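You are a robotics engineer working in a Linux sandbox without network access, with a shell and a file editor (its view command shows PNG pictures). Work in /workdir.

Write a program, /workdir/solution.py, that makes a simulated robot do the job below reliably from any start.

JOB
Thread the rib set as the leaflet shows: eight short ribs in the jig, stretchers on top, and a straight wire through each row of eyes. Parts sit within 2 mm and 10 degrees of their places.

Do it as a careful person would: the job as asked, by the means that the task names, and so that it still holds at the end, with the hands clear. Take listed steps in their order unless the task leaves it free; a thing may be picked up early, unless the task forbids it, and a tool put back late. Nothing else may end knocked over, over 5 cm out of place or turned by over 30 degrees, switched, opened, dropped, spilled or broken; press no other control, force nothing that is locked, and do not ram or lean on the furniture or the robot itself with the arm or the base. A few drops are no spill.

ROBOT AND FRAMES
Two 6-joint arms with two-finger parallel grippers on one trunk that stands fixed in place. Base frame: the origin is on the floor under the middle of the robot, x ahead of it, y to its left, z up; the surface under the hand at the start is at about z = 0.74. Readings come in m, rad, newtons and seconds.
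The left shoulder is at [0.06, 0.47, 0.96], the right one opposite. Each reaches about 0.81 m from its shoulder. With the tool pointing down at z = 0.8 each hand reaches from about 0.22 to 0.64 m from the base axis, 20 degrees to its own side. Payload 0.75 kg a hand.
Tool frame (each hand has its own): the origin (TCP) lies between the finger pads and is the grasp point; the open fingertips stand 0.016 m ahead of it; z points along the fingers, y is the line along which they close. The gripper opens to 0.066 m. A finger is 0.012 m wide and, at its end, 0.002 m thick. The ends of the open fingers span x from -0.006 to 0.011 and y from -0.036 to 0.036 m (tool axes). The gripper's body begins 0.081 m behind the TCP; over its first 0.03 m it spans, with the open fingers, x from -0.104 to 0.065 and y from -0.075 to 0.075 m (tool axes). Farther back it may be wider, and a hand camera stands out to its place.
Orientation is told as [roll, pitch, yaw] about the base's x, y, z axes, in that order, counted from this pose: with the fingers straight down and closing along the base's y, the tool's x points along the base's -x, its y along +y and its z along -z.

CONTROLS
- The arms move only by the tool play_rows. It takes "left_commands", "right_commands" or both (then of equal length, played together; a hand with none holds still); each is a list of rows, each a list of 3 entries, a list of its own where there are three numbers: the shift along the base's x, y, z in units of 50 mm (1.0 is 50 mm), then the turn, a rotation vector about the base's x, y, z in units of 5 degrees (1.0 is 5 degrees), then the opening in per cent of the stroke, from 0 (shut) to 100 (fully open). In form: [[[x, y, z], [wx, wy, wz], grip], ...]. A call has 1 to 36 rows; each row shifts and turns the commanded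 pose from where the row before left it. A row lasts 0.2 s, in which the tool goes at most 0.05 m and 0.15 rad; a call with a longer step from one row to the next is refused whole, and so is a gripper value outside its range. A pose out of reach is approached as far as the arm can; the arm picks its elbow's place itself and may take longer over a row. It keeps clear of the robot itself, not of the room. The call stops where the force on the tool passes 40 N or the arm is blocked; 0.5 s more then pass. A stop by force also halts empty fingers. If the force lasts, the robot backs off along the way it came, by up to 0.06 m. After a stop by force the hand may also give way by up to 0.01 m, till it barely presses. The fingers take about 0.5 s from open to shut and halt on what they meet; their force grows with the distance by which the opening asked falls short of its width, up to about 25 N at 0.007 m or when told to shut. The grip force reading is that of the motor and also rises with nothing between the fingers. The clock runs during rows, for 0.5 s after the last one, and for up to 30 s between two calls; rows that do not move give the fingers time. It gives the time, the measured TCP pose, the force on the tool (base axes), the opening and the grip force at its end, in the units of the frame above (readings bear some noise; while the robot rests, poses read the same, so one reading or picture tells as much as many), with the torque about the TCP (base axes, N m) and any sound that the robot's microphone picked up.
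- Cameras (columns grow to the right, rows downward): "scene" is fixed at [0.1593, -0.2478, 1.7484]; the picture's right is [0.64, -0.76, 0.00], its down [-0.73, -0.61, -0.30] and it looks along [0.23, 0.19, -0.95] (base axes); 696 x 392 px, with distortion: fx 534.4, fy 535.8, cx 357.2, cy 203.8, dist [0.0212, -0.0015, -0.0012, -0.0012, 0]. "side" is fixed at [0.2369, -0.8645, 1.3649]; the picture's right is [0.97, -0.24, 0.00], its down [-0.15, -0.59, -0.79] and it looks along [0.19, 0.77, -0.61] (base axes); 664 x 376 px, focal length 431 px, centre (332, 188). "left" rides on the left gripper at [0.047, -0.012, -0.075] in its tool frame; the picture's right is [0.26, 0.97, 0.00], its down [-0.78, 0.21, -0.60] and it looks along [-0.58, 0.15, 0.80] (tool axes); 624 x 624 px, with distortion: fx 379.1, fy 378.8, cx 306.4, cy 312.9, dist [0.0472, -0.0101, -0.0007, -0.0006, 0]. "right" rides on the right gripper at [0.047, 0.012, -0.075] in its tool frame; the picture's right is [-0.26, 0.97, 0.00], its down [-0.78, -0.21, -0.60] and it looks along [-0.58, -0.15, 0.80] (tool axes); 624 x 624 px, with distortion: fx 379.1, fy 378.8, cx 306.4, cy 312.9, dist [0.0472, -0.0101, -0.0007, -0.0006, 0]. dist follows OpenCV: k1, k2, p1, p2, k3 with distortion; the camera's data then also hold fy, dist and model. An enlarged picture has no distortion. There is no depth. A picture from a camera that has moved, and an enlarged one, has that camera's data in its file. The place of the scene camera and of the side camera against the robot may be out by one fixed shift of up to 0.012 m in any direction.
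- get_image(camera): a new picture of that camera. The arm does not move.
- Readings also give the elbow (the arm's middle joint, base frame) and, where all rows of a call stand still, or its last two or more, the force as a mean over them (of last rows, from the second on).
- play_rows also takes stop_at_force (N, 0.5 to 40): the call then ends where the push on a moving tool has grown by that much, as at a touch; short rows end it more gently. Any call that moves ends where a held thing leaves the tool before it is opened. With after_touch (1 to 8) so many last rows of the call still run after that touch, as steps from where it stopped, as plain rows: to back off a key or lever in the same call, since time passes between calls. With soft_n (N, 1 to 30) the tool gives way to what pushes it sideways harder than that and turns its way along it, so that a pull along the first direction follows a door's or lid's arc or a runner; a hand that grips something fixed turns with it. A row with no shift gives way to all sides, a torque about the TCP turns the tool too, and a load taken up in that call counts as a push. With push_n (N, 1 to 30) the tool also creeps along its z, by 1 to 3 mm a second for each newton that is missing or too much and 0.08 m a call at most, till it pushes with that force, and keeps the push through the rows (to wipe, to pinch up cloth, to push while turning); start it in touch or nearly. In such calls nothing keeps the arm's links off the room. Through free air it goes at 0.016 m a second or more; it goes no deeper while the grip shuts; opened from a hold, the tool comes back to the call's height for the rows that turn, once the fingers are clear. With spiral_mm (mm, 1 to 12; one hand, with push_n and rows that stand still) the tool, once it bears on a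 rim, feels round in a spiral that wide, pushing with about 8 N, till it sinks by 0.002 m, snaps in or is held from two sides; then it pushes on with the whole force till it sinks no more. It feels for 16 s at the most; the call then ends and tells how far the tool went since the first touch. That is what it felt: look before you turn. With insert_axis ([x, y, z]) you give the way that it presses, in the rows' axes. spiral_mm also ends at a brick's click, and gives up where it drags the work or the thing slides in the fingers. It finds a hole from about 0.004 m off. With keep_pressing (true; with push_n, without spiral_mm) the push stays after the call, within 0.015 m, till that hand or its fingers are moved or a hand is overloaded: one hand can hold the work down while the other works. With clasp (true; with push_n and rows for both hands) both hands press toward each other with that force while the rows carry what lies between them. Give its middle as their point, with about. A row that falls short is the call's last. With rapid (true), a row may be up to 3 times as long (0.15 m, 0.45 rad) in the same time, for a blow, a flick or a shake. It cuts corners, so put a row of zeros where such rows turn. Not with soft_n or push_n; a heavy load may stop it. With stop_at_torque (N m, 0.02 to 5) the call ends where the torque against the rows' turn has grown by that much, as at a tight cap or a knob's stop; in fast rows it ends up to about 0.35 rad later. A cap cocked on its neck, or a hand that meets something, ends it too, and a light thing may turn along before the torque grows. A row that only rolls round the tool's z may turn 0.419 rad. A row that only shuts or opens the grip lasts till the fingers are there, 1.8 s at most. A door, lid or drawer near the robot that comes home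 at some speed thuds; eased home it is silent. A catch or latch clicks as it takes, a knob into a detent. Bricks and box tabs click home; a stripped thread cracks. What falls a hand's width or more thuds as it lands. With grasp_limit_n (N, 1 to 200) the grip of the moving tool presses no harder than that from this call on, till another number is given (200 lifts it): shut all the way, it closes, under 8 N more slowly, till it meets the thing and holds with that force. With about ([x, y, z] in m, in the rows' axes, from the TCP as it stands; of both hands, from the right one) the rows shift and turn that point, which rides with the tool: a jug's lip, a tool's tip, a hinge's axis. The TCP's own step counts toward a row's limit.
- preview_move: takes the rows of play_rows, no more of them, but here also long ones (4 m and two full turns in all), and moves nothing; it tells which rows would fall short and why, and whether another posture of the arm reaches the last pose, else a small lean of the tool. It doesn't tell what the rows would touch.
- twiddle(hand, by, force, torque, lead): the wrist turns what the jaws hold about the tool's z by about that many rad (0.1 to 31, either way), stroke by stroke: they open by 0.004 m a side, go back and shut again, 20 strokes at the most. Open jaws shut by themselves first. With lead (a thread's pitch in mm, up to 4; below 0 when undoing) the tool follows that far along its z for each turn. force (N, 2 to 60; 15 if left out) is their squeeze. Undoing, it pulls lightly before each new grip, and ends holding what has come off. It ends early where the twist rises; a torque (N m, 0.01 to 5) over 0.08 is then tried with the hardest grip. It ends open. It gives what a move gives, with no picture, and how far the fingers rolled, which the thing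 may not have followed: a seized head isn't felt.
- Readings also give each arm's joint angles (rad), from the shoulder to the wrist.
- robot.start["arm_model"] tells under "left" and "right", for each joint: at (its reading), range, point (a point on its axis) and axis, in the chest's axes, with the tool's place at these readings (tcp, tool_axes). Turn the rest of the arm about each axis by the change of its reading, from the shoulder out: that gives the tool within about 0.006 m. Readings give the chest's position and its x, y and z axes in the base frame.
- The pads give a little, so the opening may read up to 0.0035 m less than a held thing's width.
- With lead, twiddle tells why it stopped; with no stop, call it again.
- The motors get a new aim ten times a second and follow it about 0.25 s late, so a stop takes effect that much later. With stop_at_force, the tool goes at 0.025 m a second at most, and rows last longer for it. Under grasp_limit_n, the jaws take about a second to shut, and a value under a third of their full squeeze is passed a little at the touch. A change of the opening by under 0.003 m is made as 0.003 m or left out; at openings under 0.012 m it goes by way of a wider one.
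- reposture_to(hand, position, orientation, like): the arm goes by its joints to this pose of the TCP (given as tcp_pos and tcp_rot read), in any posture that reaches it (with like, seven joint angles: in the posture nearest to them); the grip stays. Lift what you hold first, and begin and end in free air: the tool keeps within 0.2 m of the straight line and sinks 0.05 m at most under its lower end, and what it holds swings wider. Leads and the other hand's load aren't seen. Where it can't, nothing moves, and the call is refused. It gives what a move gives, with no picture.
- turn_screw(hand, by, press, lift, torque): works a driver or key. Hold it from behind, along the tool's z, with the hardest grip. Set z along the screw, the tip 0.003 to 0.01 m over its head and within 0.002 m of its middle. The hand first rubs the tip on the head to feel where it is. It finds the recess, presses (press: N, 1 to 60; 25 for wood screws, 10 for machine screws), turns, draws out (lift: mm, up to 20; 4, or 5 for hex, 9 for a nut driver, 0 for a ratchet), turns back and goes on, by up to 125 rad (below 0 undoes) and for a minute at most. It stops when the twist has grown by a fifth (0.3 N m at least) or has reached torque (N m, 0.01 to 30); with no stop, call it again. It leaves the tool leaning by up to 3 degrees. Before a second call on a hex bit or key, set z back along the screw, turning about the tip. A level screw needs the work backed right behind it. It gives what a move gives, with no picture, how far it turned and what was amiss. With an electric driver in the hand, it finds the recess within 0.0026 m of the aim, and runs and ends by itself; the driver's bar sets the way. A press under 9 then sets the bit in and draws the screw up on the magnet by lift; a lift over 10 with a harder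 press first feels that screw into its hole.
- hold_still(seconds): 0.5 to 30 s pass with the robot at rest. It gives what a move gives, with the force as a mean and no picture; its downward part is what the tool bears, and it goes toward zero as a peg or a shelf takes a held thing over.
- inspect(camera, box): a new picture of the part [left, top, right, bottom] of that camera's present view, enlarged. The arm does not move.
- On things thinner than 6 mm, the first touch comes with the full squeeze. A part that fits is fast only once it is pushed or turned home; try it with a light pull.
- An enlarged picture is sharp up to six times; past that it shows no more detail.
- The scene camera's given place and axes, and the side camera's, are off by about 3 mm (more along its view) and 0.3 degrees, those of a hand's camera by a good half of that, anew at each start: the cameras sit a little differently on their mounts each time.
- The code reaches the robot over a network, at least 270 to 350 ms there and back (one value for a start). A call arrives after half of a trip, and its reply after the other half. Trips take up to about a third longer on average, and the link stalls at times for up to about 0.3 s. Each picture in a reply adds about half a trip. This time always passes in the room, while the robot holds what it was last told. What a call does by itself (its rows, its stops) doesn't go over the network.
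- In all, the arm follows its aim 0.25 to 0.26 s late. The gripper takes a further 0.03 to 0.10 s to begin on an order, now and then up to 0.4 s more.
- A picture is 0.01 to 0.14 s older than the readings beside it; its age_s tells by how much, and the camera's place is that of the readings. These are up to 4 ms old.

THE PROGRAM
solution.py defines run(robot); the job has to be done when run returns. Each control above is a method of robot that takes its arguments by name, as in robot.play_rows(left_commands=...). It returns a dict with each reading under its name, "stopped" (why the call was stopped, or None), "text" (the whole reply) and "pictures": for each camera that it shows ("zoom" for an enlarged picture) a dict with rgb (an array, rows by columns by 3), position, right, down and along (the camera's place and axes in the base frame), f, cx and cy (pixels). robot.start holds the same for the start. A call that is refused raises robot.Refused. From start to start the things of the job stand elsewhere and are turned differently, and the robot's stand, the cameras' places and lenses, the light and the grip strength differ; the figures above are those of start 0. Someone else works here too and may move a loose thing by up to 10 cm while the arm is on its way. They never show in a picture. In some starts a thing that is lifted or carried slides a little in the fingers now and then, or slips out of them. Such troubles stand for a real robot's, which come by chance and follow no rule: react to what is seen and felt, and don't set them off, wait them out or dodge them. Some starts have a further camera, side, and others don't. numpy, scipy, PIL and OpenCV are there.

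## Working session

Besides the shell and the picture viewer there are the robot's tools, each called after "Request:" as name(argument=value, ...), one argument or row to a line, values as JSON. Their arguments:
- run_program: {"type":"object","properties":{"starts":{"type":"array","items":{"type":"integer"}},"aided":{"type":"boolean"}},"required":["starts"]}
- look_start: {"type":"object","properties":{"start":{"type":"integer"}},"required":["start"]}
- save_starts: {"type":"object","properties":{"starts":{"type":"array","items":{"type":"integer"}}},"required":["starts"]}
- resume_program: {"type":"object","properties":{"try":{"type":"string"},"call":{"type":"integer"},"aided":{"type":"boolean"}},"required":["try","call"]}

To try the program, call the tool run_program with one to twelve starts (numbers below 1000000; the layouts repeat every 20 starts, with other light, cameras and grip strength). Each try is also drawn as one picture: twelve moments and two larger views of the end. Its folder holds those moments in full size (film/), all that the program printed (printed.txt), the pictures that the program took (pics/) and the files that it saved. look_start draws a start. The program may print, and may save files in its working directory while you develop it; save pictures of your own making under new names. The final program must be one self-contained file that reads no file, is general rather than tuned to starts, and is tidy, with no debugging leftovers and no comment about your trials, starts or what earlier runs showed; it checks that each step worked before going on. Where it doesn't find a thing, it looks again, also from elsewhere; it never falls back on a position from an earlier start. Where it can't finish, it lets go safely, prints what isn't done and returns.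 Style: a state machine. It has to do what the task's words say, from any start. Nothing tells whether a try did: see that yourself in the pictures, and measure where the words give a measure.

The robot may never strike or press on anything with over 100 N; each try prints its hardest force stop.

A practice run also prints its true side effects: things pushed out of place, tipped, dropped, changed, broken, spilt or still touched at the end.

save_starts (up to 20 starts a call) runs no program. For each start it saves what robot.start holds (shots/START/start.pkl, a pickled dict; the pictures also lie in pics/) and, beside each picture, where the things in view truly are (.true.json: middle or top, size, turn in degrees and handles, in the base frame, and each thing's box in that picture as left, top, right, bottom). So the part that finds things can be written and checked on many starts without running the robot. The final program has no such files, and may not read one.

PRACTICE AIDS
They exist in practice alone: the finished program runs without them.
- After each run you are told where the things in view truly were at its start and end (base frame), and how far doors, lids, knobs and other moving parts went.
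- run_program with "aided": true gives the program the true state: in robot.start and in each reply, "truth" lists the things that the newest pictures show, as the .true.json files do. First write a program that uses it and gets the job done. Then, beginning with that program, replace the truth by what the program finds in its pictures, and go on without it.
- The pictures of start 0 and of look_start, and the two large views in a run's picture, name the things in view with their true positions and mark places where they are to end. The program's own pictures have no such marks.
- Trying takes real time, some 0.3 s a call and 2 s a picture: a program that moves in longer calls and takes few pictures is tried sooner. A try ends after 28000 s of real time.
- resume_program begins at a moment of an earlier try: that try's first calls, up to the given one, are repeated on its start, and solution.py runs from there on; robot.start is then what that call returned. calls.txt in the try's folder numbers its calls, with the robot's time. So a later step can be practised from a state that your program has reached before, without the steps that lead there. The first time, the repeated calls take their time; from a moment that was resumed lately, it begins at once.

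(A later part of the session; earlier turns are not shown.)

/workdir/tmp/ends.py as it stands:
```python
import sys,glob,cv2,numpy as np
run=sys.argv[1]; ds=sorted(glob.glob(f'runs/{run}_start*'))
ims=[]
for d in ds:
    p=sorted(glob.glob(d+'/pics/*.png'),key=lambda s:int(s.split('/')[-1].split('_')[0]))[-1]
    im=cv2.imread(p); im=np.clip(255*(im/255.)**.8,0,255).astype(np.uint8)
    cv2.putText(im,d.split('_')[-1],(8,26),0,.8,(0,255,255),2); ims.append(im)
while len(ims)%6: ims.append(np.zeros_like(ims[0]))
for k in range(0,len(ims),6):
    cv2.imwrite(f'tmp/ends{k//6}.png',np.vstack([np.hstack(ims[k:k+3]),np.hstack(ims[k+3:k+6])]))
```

View /workdir/runs/062_start6/film.png

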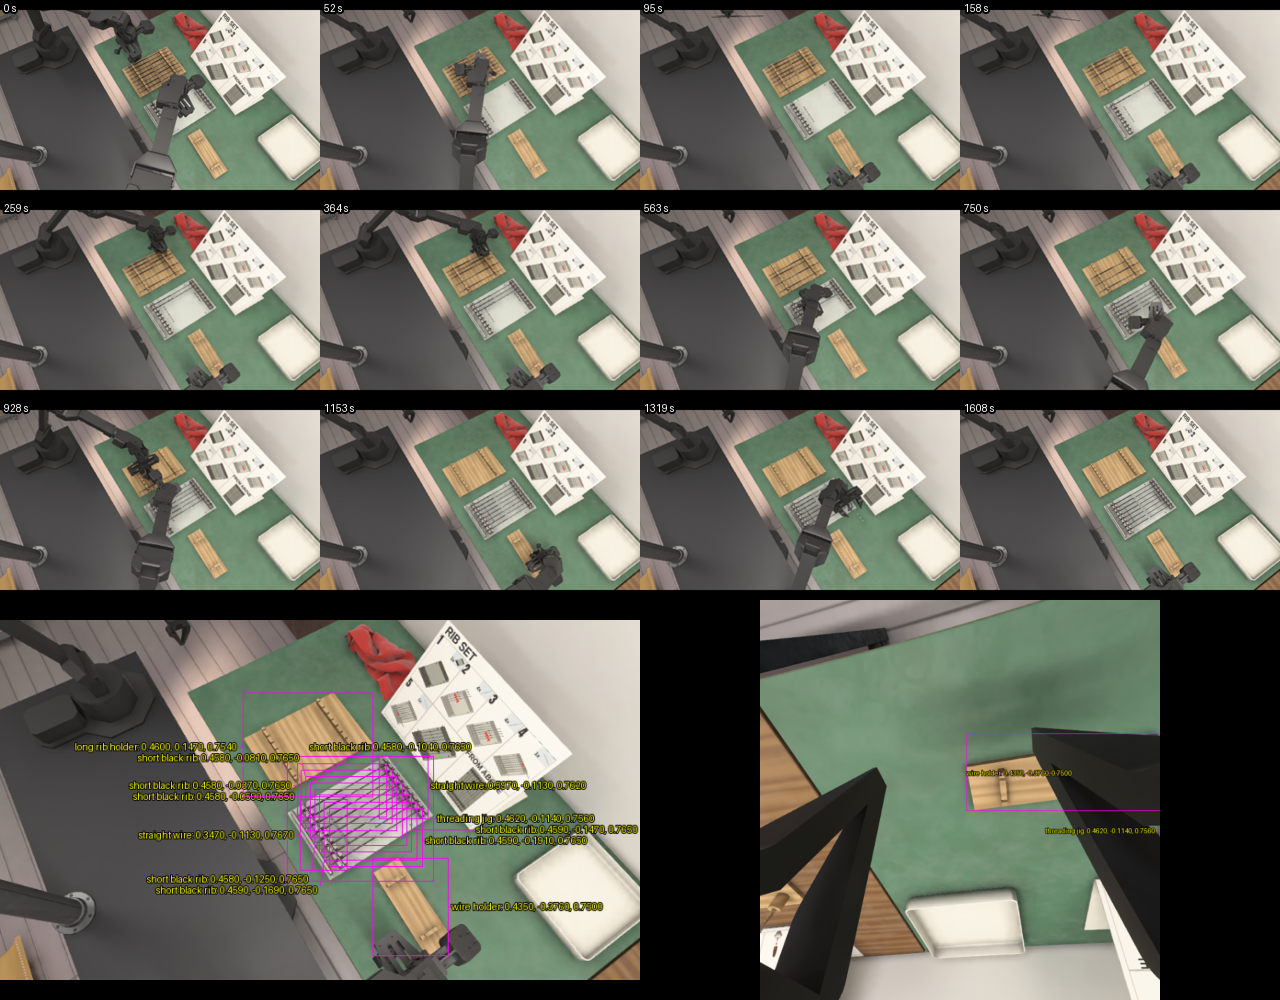

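Request:
run_program(
  starts=[822056,833158,844259,855365,866460,877571,888682,899793,900804,911915],
)

```text
start 822056: the program ran to its end; ended at 911 s after 349 calls; force stops 0; side effects: none; picture: runs/063_start822056/film.png
truly, at the start (base frame, m): threading jig middle [0.41, -0.015, 0.756], turned -90.0 degrees; short black rib middle [0.406, 0.329, 0.764], turned -90.0 degrees; short black rib middle [0.406, 0.305, 0.764], turned -90.0 degrees; short black rib middle [0.413, 0.281, 0.764], turned 90.0 degrees; short black rib middle [0.406, 0.257, 0.764], turned -90.0 degrees; short black rib middle [0.407, 0.233, 0.764], turned -90.0 degrees; short black rib middle [0.413, 0.209, 0.764], turned 90.0 degrees; short black rib middle [0.407, 0.185, 0.764], turned -90.0 degrees; short black rib middle [0.407, 0.161, 0.764], turned -90.0 degrees; straight wire middle [0.446, -0.349, 0.759], turned -111.0 degrees; straight wire middle [0.412, -0.336, 0.759], turned -111.0 degrees; long rib holder middle [0.41, 0.245, 0.754], turned -90.0 degrees; wire holder middle [0.429, -0.343, 0.75], turned -111.0 degrees; red cloth middle [0.743, 0.395, 0.761], its own corners [[0.692, 0.501, 0.755], [0.747, 0.432, 0.741], [0.676, 0.247, 0.741], [0.78, 0.447, 0.741]], 27% lying open; rib set leaflet middle [0.737, 0.01, 0.873], turned -85.0 degrees
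truly, at the end (base frame, m): threading jig middle [0.41, -0.015, 0.756], turned -90.0 degrees; short black rib middle [0.406, 0.018, 0.765], turned -90.0 degrees; short black rib middle [0.406, 0.062, 0.765], turned -90.0 degrees; short black rib middle [0.407, -0.092, 0.765], turned -90.0 degrees; short black rib middle [0.406, -0.004, 0.765], turned -90.0 degrees; short black rib middle [0.407, -0.026, 0.765], turned -90.0 degrees; short black rib middle [0.407, 0.04, 0.765], turned -90.0 degrees; short black rib middle [0.407, -0.07, 0.765], turned -90.0 degrees; short black rib middle [0.407, -0.048, 0.765], turned -90.0 degrees; straight wire middle [0.295, -0.015, 0.767], turned 90.0 degrees; straight wire middle [0.545, -0.014, 0.762], turned 90.0 degrees; wire holder middle [0.428, -0.343, 0.75], turned -111.0 degrees; long rib holder middle [0.41, 0.25, 0.754], turned -91.0 degrees; red rosette middle [0.435, -0.825, 0.76], turned -90.0 degrees

start 833158: the program ran to its end; ended at 844 s after 321 calls; force stops 0; side effects: none; picture: runs/063_start833158/film.png
truly, at the start (base frame, m): threading jig middle [0.41, 0.035, 0.756], turned -90.0 degrees; short black rib middle [0.409, 0.378, 0.764], turned -89.0 degrees; short black rib middle [0.409, 0.354, 0.764], turned -89.0 degrees; short black rib middle [0.417, 0.33, 0.764], turned 91.0 degrees; short black rib middle [0.41, 0.306, 0.764], turned -89.0 degrees; short black rib middle [0.411, 0.282, 0.764], turned -89.0 degrees; short black rib middle [0.418, 0.258, 0.764], turned 91.0 degrees; short black rib middle [0.412, 0.234, 0.764], turned -89.0 degrees; short black rib middle [0.413, 0.21, 0.764], turned -89.0 degrees; straight wire middle [0.437, -0.251,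 0.759], turned -88.0 degrees; straight wire middle [0.401, -0.253, 0.759], turned -88.0 degrees; long rib holder middle [0.414, 0.294, 0.754], turned -89.0 degrees; wire holder middle [0.419, -0.252, 0.75], turned -88.0 degrees; red cloth middle [0.743, 0.445, 0.761], its own corners [[0.693, 0.551, 0.755], [0.747, 0.482, 0.741], [0.676, 0.296, 0.741], [0.781, 0.497, 0.741]], 27% lying open
truly, at the end (base frame, m): threading jig middle [0.41, 0.035, 0.756], turned -90.0 degrees; short black rib middle [0.406, 0.068, 0.765], turned -90.0 degrees; short black rib middle [0.407, 0.09, 0.765], turned -90.0 degrees; short black rib middle [0.407, 0.024, 0.765], turned -90.0 degrees; short black rib middle [0.406, 0.112, 0.765], turned -90.0 degrees; short black rib middle [0.407, 0.002, 0.765], turned -90.0 degrees; short black rib middle [0.407, 0.046, 0.765], turned -90.0 degrees; short black rib middle [0.407, -0.02, 0.765], turned -90.0 degrees; short black rib middle [0.407, -0.042, 0.765], turned -90.0 degrees; straight wire middle [0.545, 0.036, 0.762], turned -90.0 degrees; straight wire middle [0.295, 0.034, 0.767], turned -90.0 degrees; long rib holder middle [0.414, 0.295, 0.754], turned -89.0 degrees; wire holder middle [0.418, -0.252, 0.75], turned -88.0 degrees; red rosette middle [0.435, -0.775, 0.76], turned -90.0 degrees; buffer spring middle [0.5, -0.775, 0.762], turned -90.0 degrees; short shaft middle [0.565, -0.775, 0.836], turned -90.0 degrees

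start 844259: the program ran to its end; ended at 879 s after 345 calls; force stops 0; side effects: none; picture: runs/063_start844259/film.png
truly, at the start (base frame, m): threading jig middle [0.46, 0.035, 0.756], turned -90.0 degrees; short black rib middle [0.457, 0.379, 0.764], turned -90.0 degrees; short black rib middle [0.457, 0.355, 0.764], turned -90.0 degrees; short black rib middle [0.463, 0.331, 0.764], turned 90.0 degrees; short black rib middle [0.457, 0.307, 0.764], turned -90.0 degrees; short black rib middle [0.457, 0.283, 0.764], turned -90.0 degrees; short black rib middle [0.463, 0.259, 0.764], turned 90.0 degrees; short black rib middle [0.457, 0.235, 0.764], turned -90.0 degrees; short black rib middle [0.457, 0.211, 0.764], turned -90.0 degrees; straight wire middle [0.494, -0.265, 0.759], turned -86.0 degrees; straight wire middle [0.459, -0.268, 0.759], turned -86.0 degrees; long rib holder middle [0.46, 0.295, 0.754], turned -90.0 degrees; wire holder middle [0.476, -0.267, 0.75], turned -86.0 degrees
truly, at the end (base frame, m): threading jig middle [0.46, 0.035, 0.756], turned -90.0 degrees; short black rib middle [0.457, 0.068, 0.765], turned -90.0 degrees; short black rib middle [0.456, 0.046, 0.765], turned -90.0 degrees; short black rib middle [0.457, 0.112, 0.765], turned -90.0 degrees; short black rib middle [0.457, 0.024, 0.765], turned -90.0 degrees; short black rib middle [0.457, 0.09, 0.765], turned -90.0 degrees; short black rib middle [0.457, -0.042, 0.765], turned -90.0 degrees; short black rib middle [0.457, 0.002, 0.765], turned -90.0 degrees; short black rib middle [0.457, -0.02, 0.765], turned -90.0 degrees; straight wire middle [0.595, 0.036, 0.762], turned -90.0 degrees; straight wire middle [0.345, 0.034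, 0.767], turned -90.0 degrees; long rib holder middle [0.46, 0.298, 0.754], turned -91.0 degrees; wire holder middle [0.477, -0.267, 0.75], turned -86.0 degrees; red rosette middle [0.485, -0.775, 0.76], turned -90.0 degrees

start 855365: the program ran to its end; ended at 868 s after 332 calls; force stops 0; side effects: none; picture: runs/063_start855365/film.png
truly, at the start (base frame, m): threading jig middle [0.46, 0.035, 0.756], turned -90.0 degrees; short black rib middle [0.455, 0.377, 0.764], turned -88.0 degrees; short black rib middle [0.456, 0.353, 0.764], turned -88.0 degrees; short black rib middle [0.463, 0.329, 0.764], turned 92.0 degrees; short black rib middle [0.457, 0.305, 0.764], turned -88.0 degrees; short black rib middle [0.458, 0.281, 0.764], turned -88.0 degrees; short black rib middle [0.465, 0.257, 0.764], turned 92.0 degrees; short black rib middle [0.459, 0.233, 0.764], turned -88.0 degrees; short black rib middle [0.46, 0.209, 0.764], turned -88.0 degrees; straight wire middle [0.466, -0.232, 0.759], turned -76.0 degrees; straight wire middle [0.431, -0.241, 0.759], turned -76.0 degrees; long rib holder middle [0.461, 0.293, 0.754], turned -88.0 degrees; wire holder middle [0.448, -0.236, 0.75], turned -76.0 degrees; red cloth middle [0.793, 0.445, 0.761], its own corners [[0.743, 0.551, 0.755], [0.797, 0.482, 0.741], [0.726, 0.296, 0.741], [0.831, 0.497, 0.741]], 27% lying open
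truly, at the end (base frame, m): threading jig middle [0.46, 0.035, 0.756], turned -90.0 degrees; short black rib middle [0.457, 0.09, 0.765], turned -90.0 degrees; short black rib middle [0.456, 0.024, 0.765], turned -90.0 degrees; short black rib middle [0.457, 0.068, 0.765], turned -90.0 degrees; short black rib middle [0.457, 0.046, 0.765], turned -90.0 degrees; short black rib middle [0.456, 0.112, 0.765], turned -90.0 degrees; short black rib middle [0.457, -0.042, 0.765], turned -90.0 degrees; short black rib middle [0.457, 0.002, 0.765], turned -90.0 degrees; short black rib middle [0.457, -0.02, 0.765], turned -90.0 degrees; straight wire middle [0.595, 0.036, 0.762], turned -90.0 degrees; straight wire middle [0.345, 0.035, 0.767], turned -90.0 degrees; long rib holder middle [0.461, 0.293, 0.754], turned -88.0 degrees; wire holder middle [0.448, -0.236, 0.75], turned -76.0 degrees; red rosette middle [0.485, -0.775, 0.76], turned -90.0 degrees; buffer spring middle [0.55, -0.775, 0.762], turned -90.0 degrees

start 866460: the program ran to its end; ended at 1005 s after 375 calls; force stops 0; side effects: none; picture: runs/063_start866460/film.png
truly, at the start (base frame, m): threading jig middle [0.41, -0.115, 0.756], turned -90.0 degrees; short black rib middle [0.407, 0.229, 0.764], turned -90.0 degrees; short black rib middle [0.407, 0.205, 0.764], turned -90.0 degrees; short black rib middle [0.413, 0.181, 0.764], turned 90.0 degrees; short black rib middle [0.407, 0.157, 0.764], turned -90.0 degrees; short black rib middle [0.407, 0.133, 0.764], turned -90.0 degrees; short black rib middle [0.413, 0.109, 0.764], turned 90.0 degrees; short black rib middle [0.407, 0.085, 0.764], turned -90.0 degrees; short black rib middle [0.407, 0.061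, 0.764], turned -90.0 degrees; straight wire middle [0.401, -0.404, 0.759], turned -110.0 degrees; straight wire middle [0.368, -0.392, 0.759], turned -110.0 degrees; long rib holder middle [0.41, 0.145, 0.754], turned -90.0 degrees; wire holder middle [0.384, -0.398, 0.75], turned -110.0 degrees
truly, at the end (base frame, m): threading jig middle [0.41, -0.115, 0.756], turned -90.0 degrees; short black rib middle [0.407, -0.148, 0.765], turned -90.0 degrees; short black rib middle [0.407, -0.17, 0.765], turned -90.0 degrees; short black rib middle [0.407, -0.082, 0.765], turned -90.0 degrees; short black rib middle [0.407, -0.038, 0.765], turned -90.0 degrees; short black rib middle [0.406, -0.104, 0.765], turned -90.0 degrees; short black rib middle [0.407, -0.192, 0.765], turned -90.0 degrees; short black rib middle [0.407, -0.06, 0.765], turned -90.0 degrees; short black rib middle [0.407, -0.126, 0.765], turned -90.0 degrees; straight wire middle [0.295, -0.115, 0.767], turned 90.0 degrees; straight wire middle [0.545, -0.115, 0.762], turned 90.0 degrees; wire holder middle [0.384, -0.398, 0.75], turned -110.0 degrees; long rib holder middle [0.41, 0.145, 0.754], turned -89.0 degrees

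start 877571: the program ran to its end; ended at 1029 s after 384 calls; force stops 0; side effects: none; picture: runs/063_start877571/film.png
truly, at the start (base frame, m): threading jig middle [0.46, -0.065, 0.756], turned -90.0 degrees; short black rib middle [0.457, 0.279, 0.764], turned -90.0 degrees; short black rib middle [0.457, 0.255, 0.764], turned -90.0 degrees; short black rib middle [0.463, 0.231, 0.764], turned 90.0 degrees; short black rib middle [0.457, 0.207, 0.764], turned -90.0 degrees; short black rib middle [0.457, 0.183, 0.764], turned -90.0 degrees; short black rib middle [0.463, 0.159, 0.764], turned 90.0 degrees; short black rib middle [0.457, 0.135, 0.764], turned -90.0 degrees; short black rib middle [0.457, 0.111, 0.764], turned -90.0 degrees; straight wire middle [0.481, -0.362, 0.759], turned -112.0 degrees; straight wire middle [0.448, -0.349, 0.759], turned -112.0 degrees; long rib holder middle [0.46, 0.195, 0.754], turned -90.0 degrees
truly, at the end (base frame, m): threading jig middle [0.46, -0.065, 0.756], turned -90.0 degrees; short black rib middle [0.457, 0.012, 0.765], turned -90.0 degrees; short black rib middle [0.457, -0.076, 0.765], turned -90.0 degrees; short black rib middle [0.457, -0.098, 0.765], turned -90.0 degrees; short black rib middle [0.457, -0.12, 0.765], turned -90.0 degrees; short black rib middle [0.457, -0.054, 0.765], turned -90.0 degrees; short black rib middle [0.457, -0.142, 0.765], turned -90.0 degrees; short black rib middle [0.456, -0.01, 0.765], turned -90.0 degrees; short black rib middle [0.456, -0.032, 0.765], turned -90.0 degrees; straight wire middle [0.345, -0.064, 0.767], turned 90.0 degrees; straight wire middle [0.595, -0.065, 0.762], turned 90.0 degrees; wire holder middle [0.464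, -0.356, 0.75], turned -112.0 degrees; long rib holder middle [0.46, 0.195, 0.754], turned -90.0 degrees

start 888682: the program ran to its end; ended at 864 s after 333 calls; force stops 0; side effects: none; picture: runs/063_start888682/film.png
truly, at the start (base frame, m): threading jig middle [0.51, 0.035, 0.756], turned -90.0 degrees; short black rib middle [0.507, 0.379, 0.764], turned -90.0 degrees; short black rib middle [0.507, 0.355, 0.764], turned -90.0 degrees; short black rib middle [0.513, 0.331, 0.764], turned 90.0 degrees; short black rib middle [0.507, 0.307, 0.764], turned -90.0 degrees; short black rib middle [0.507, 0.283, 0.764], turned -90.0 degrees; short black rib middle [0.513, 0.259, 0.764], turned 90.0 degrees; short black rib middle [0.507, 0.235, 0.764], turned -90.0 degrees; short black rib middle [0.507, 0.211, 0.764], turned -90.0 degrees; straight wire middle [0.566, -0.255, 0.759], turned -72.0 degrees; straight wire middle [0.532, -0.267, 0.759], turned -72.0 degrees; long rib holder middle [0.51, 0.295, 0.754], turned -90.0 degrees; wire holder middle [0.549, -0.261, 0.75], turned -72.0 degrees
truly, at the end (base frame, m): threading jig middle [0.51, 0.035, 0.756], turned -90.0 degrees; short black rib middle [0.506, 0.09, 0.765], turned -90.0 degrees; short black rib middle [0.507, 0.068, 0.765], turned -90.0 degrees; short black rib middle [0.507, 0.112, 0.765], turned -90.0 degrees; short black rib middle [0.506, 0.046, 0.765], turned -90.0 degrees; short black rib middle [0.506, -0.02, 0.765], turned -90.0 degrees; short black rib middle [0.507, -0.042, 0.765], turned -90.0 degrees; short black rib middle [0.506, 0.024, 0.765], turned -90.0 degrees; short black rib middle [0.506, 0.002, 0.765], turned -90.0 degrees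; straight wire middle [0.645, 0.035, 0.762], turned -90.0 degrees; straight wire middle [0.395, 0.035, 0.767], turned -90.0 degrees; long rib holder middle [0.51, 0.295, 0.754], turned -90.0 degrees; wire holder middle [0.548, -0.261, 0.75], turned -72.0 degrees; red rosette middle [0.535, -0.775, 0.76], turned -90.0 degrees

start 899793: the program ran to its end; ended at 874 s after 343 calls; force stops 0; side effects: none; picture: runs/063_start899793/film.png
truly, at the start (base frame, m): threading jig middle [0.41, -0.015, 0.756], turned -90.0 degrees; short black rib middle [0.408, 0.325, 0.764], turned -86.0 degrees; short black rib middle [0.409, 0.301, 0.764], turned -86.0 degrees; short black rib middle [0.417, 0.277, 0.764], turned 94.0 degrees; short black rib middle [0.412, 0.253, 0.764], turned -86.0 degrees; short black rib middle [0.414, 0.229, 0.764], turned -86.0 degrees; short black rib middle [0.422, 0.205, 0.764], turned 94.0 degrees; short black rib middle [0.417, 0.181, 0.764], turned -86.0 degrees; short black rib middle [0.418, 0.157, 0.764], turned -86.0 degrees; straight wire middle [0.426, -0.289, 0.759], turned -80.0 degrees; straight wire middle [0.391, -0.295, 0.759], turned -80.0 degrees; long rib holder middle [0.416, 0.241, 0.754], turned -86.0 degrees; wire holder middle [0.409, -0.292, 0.75], turned -80.0 degrees; rib set leaflet middle [0.731, -0.082, 0.873], turned -96.0 degrees
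truly, at the end (base frame, m): threading jig middle [0.41, -0.015, 0.756], turned -90.0 degrees; short black rib middle [0.406, 0.04, 0.765], turned -90.0 degrees; short black rib middle [0.406, 0.018, 0.765], turned -90.0 degrees; short black rib middle [0.407, -0.092, 0.765], turned -90.0 degrees; short black rib middle [0.407, -0.026, 0.765], turned -90.0 degrees; short black rib middle [0.407, -0.004, 0.765], turned -90.0 degrees; short black rib middle [0.407, 0.062, 0.765], turned -90.0 degrees; short black rib middle [0.407, -0.048, 0.765], turned -90.0 degrees; short black rib middle [0.407, -0.07, 0.765], turned -90.0 degrees; straight wire middle [0.545, -0.015, 0.762], turned -90.0 degrees; straight wire middle [0.295, -0.015, 0.767], turned -90.0 degrees; wire holder middle [0.409, -0.292, 0.75], turned -81.0 degrees; long rib holder middle [0.417, 0.241, 0.754], turned -87.0 degrees

start 900804: the program ran to its end; ended at 910 s after 346 calls; force stops 0; side effects: none; picture: runs/063_start900804/film.png
truly, at the start (base frame, m): threading jig middle [0.41, -0.065, 0.756], turned -90.0 degrees; short black rib middle [0.407, 0.279, 0.764], turned -90.0 degrees; short black rib middle [0.407, 0.255, 0.764], turned -90.0 degrees; short black rib middle [0.413, 0.231, 0.764], turned 90.0 degrees; short black rib middle [0.407, 0.207, 0.764], turned -90.0 degrees; short black rib middle [0.407, 0.183, 0.764], turned -90.0 degrees; short black rib middle [0.413, 0.159, 0.764], turned 90.0 degrees; short black rib middle [0.407, 0.135, 0.764], turned -90.0 degrees; short black rib middle [0.407, 0.111, 0.764], turned -90.0 degrees; straight wire middle [0.425, -0.336, 0.759], turned -96.0 degrees; straight wire middle [0.389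, -0.332, 0.759], turned -96.0 degrees; long rib holder middle [0.41, 0.195, 0.754], turned -90.0 degrees; wire holder middle [0.407, -0.334, 0.75], turned -96.0 degrees; rib set leaflet middle [0.717, -0.17, 0.873], turned -91.0 degrees
truly, at the end (base frame, m): threading jig middle [0.41, -0.065, 0.756], turned -90.0 degrees; short black rib middle [0.407, -0.098, 0.765], turned -90.0 degrees; short black rib middle [0.407, -0.142, 0.765], turned -90.0 degrees; short black rib middle [0.407, -0.12, 0.765], turned -90.0 degrees; short black rib middle [0.406, 0.012, 0.765], turned -90.0 degrees; short black rib middle [0.406, -0.01, 0.765], turned -90.0 degrees; short black rib middle [0.407, -0.032, 0.765], turned -90.0 degrees; short black rib middle [0.407, -0.076, 0.765], turned -90.0 degrees; short black rib middle [0.407, -0.054, 0.765], turned -90.0 degrees; straight wire middle [0.295, -0.064, 0.767], turned 90.0 degrees; straight wire middle [0.545, -0.065, 0.762], turned 90.0 degrees; wire holder middle [0.404, -0.334, 0.75], turned -96.0 degrees; long rib holder middle [0.41, 0.194, 0.754], turned -90.0 degrees

start 911915: the program ran to its end; ended at 884 s after 341 calls; force stops 0; side effects: none; picture: runs/063_start911915/film.png
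truly, at the start (base frame, m): threading jig middle [0.46, -0.015, 0.756], turned -90.0 degrees; short black rib middle [0.456, 0.329, 0.764], turned -90.0 degrees; short black rib middle [0.456, 0.305, 0.764], turned -90.0 degrees; short black rib middle [0.463, 0.281, 0.764], turned 90.0 degrees; short black rib middle [0.456, 0.257, 0.764], turned -90.0 degrees; short black rib middle [0.457, 0.233, 0.764], turned -90.0 degrees; short black rib middle [0.463, 0.209, 0.764], turned 90.0 degrees; short black rib middle [0.457, 0.185, 0.764], turned -90.0 degrees; short black rib middle [0.457, 0.161, 0.764], turned -90.0 degrees; straight wire middle [0.486, -0.29, 0.759], turned -92.0 degrees; straight wire middle [0.45, -0.288, 0.759], turned -92.0 degrees; long rib holder middle [0.46, 0.245, 0.754], turned -90.0 degrees; wire holder middle [0.468, -0.289, 0.75], turned -92.0 degrees
truly, at the end (base frame, m): threading jig middle [0.46, -0.015, 0.756], turned -90.0 degrees; short black rib middle [0.457, -0.07, 0.765], turned -90.0 degrees; short black rib middle [0.457, 0.018, 0.765], turned -90.0 degrees; short black rib middle [0.457, 0.062, 0.765], turned -90.0 degrees; short black rib middle [0.456, 0.041, 0.765], turned -90.0 degrees; short black rib middle [0.457, -0.004, 0.765], turned -90.0 degrees; short black rib middle [0.457, -0.092, 0.765], turned -90.0 degrees; short black rib middle [0.457, -0.025, 0.765], turned -90.0 degrees; short black rib middle [0.457, -0.048, 0.765], turned -90.0 degrees; straight wire middle [0.345, -0.015, 0.767], turned 90.0 degrees; straight wire middle [0.595, -0.015, 0.762], turned 90.0 degrees; wire holder middle [0.468, -0.289, 0.75], turned -92.0 degrees; long rib holder middle [0.46, 0.245, 0.754], turned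 -90.0 degrees
```

```bash
cd /workdir && for d in runs/063_*; do echo "$d: $(cat $d/printed.txt | tr '\n' '|')"; done; python3 tmp/ends.py 063; ls -la tmp/ends*.png
```

```text
runs/063_start822056: 
runs/063_start833158: 
runs/063_start844259: 
runs/063_start855365: 
runs/063_start866460: 
runs/063_start877571: 
runs/063_start888682: 
runs/063_start899793: 
runs/063_start900804: 
runs/063_start911915: 
-rw-r--r-- 1 agent agent 3456122 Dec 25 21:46 tmp/ends0.png
-rw-r--r-- 1 agent agent 2406029 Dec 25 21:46 tmp/ends1.png
```

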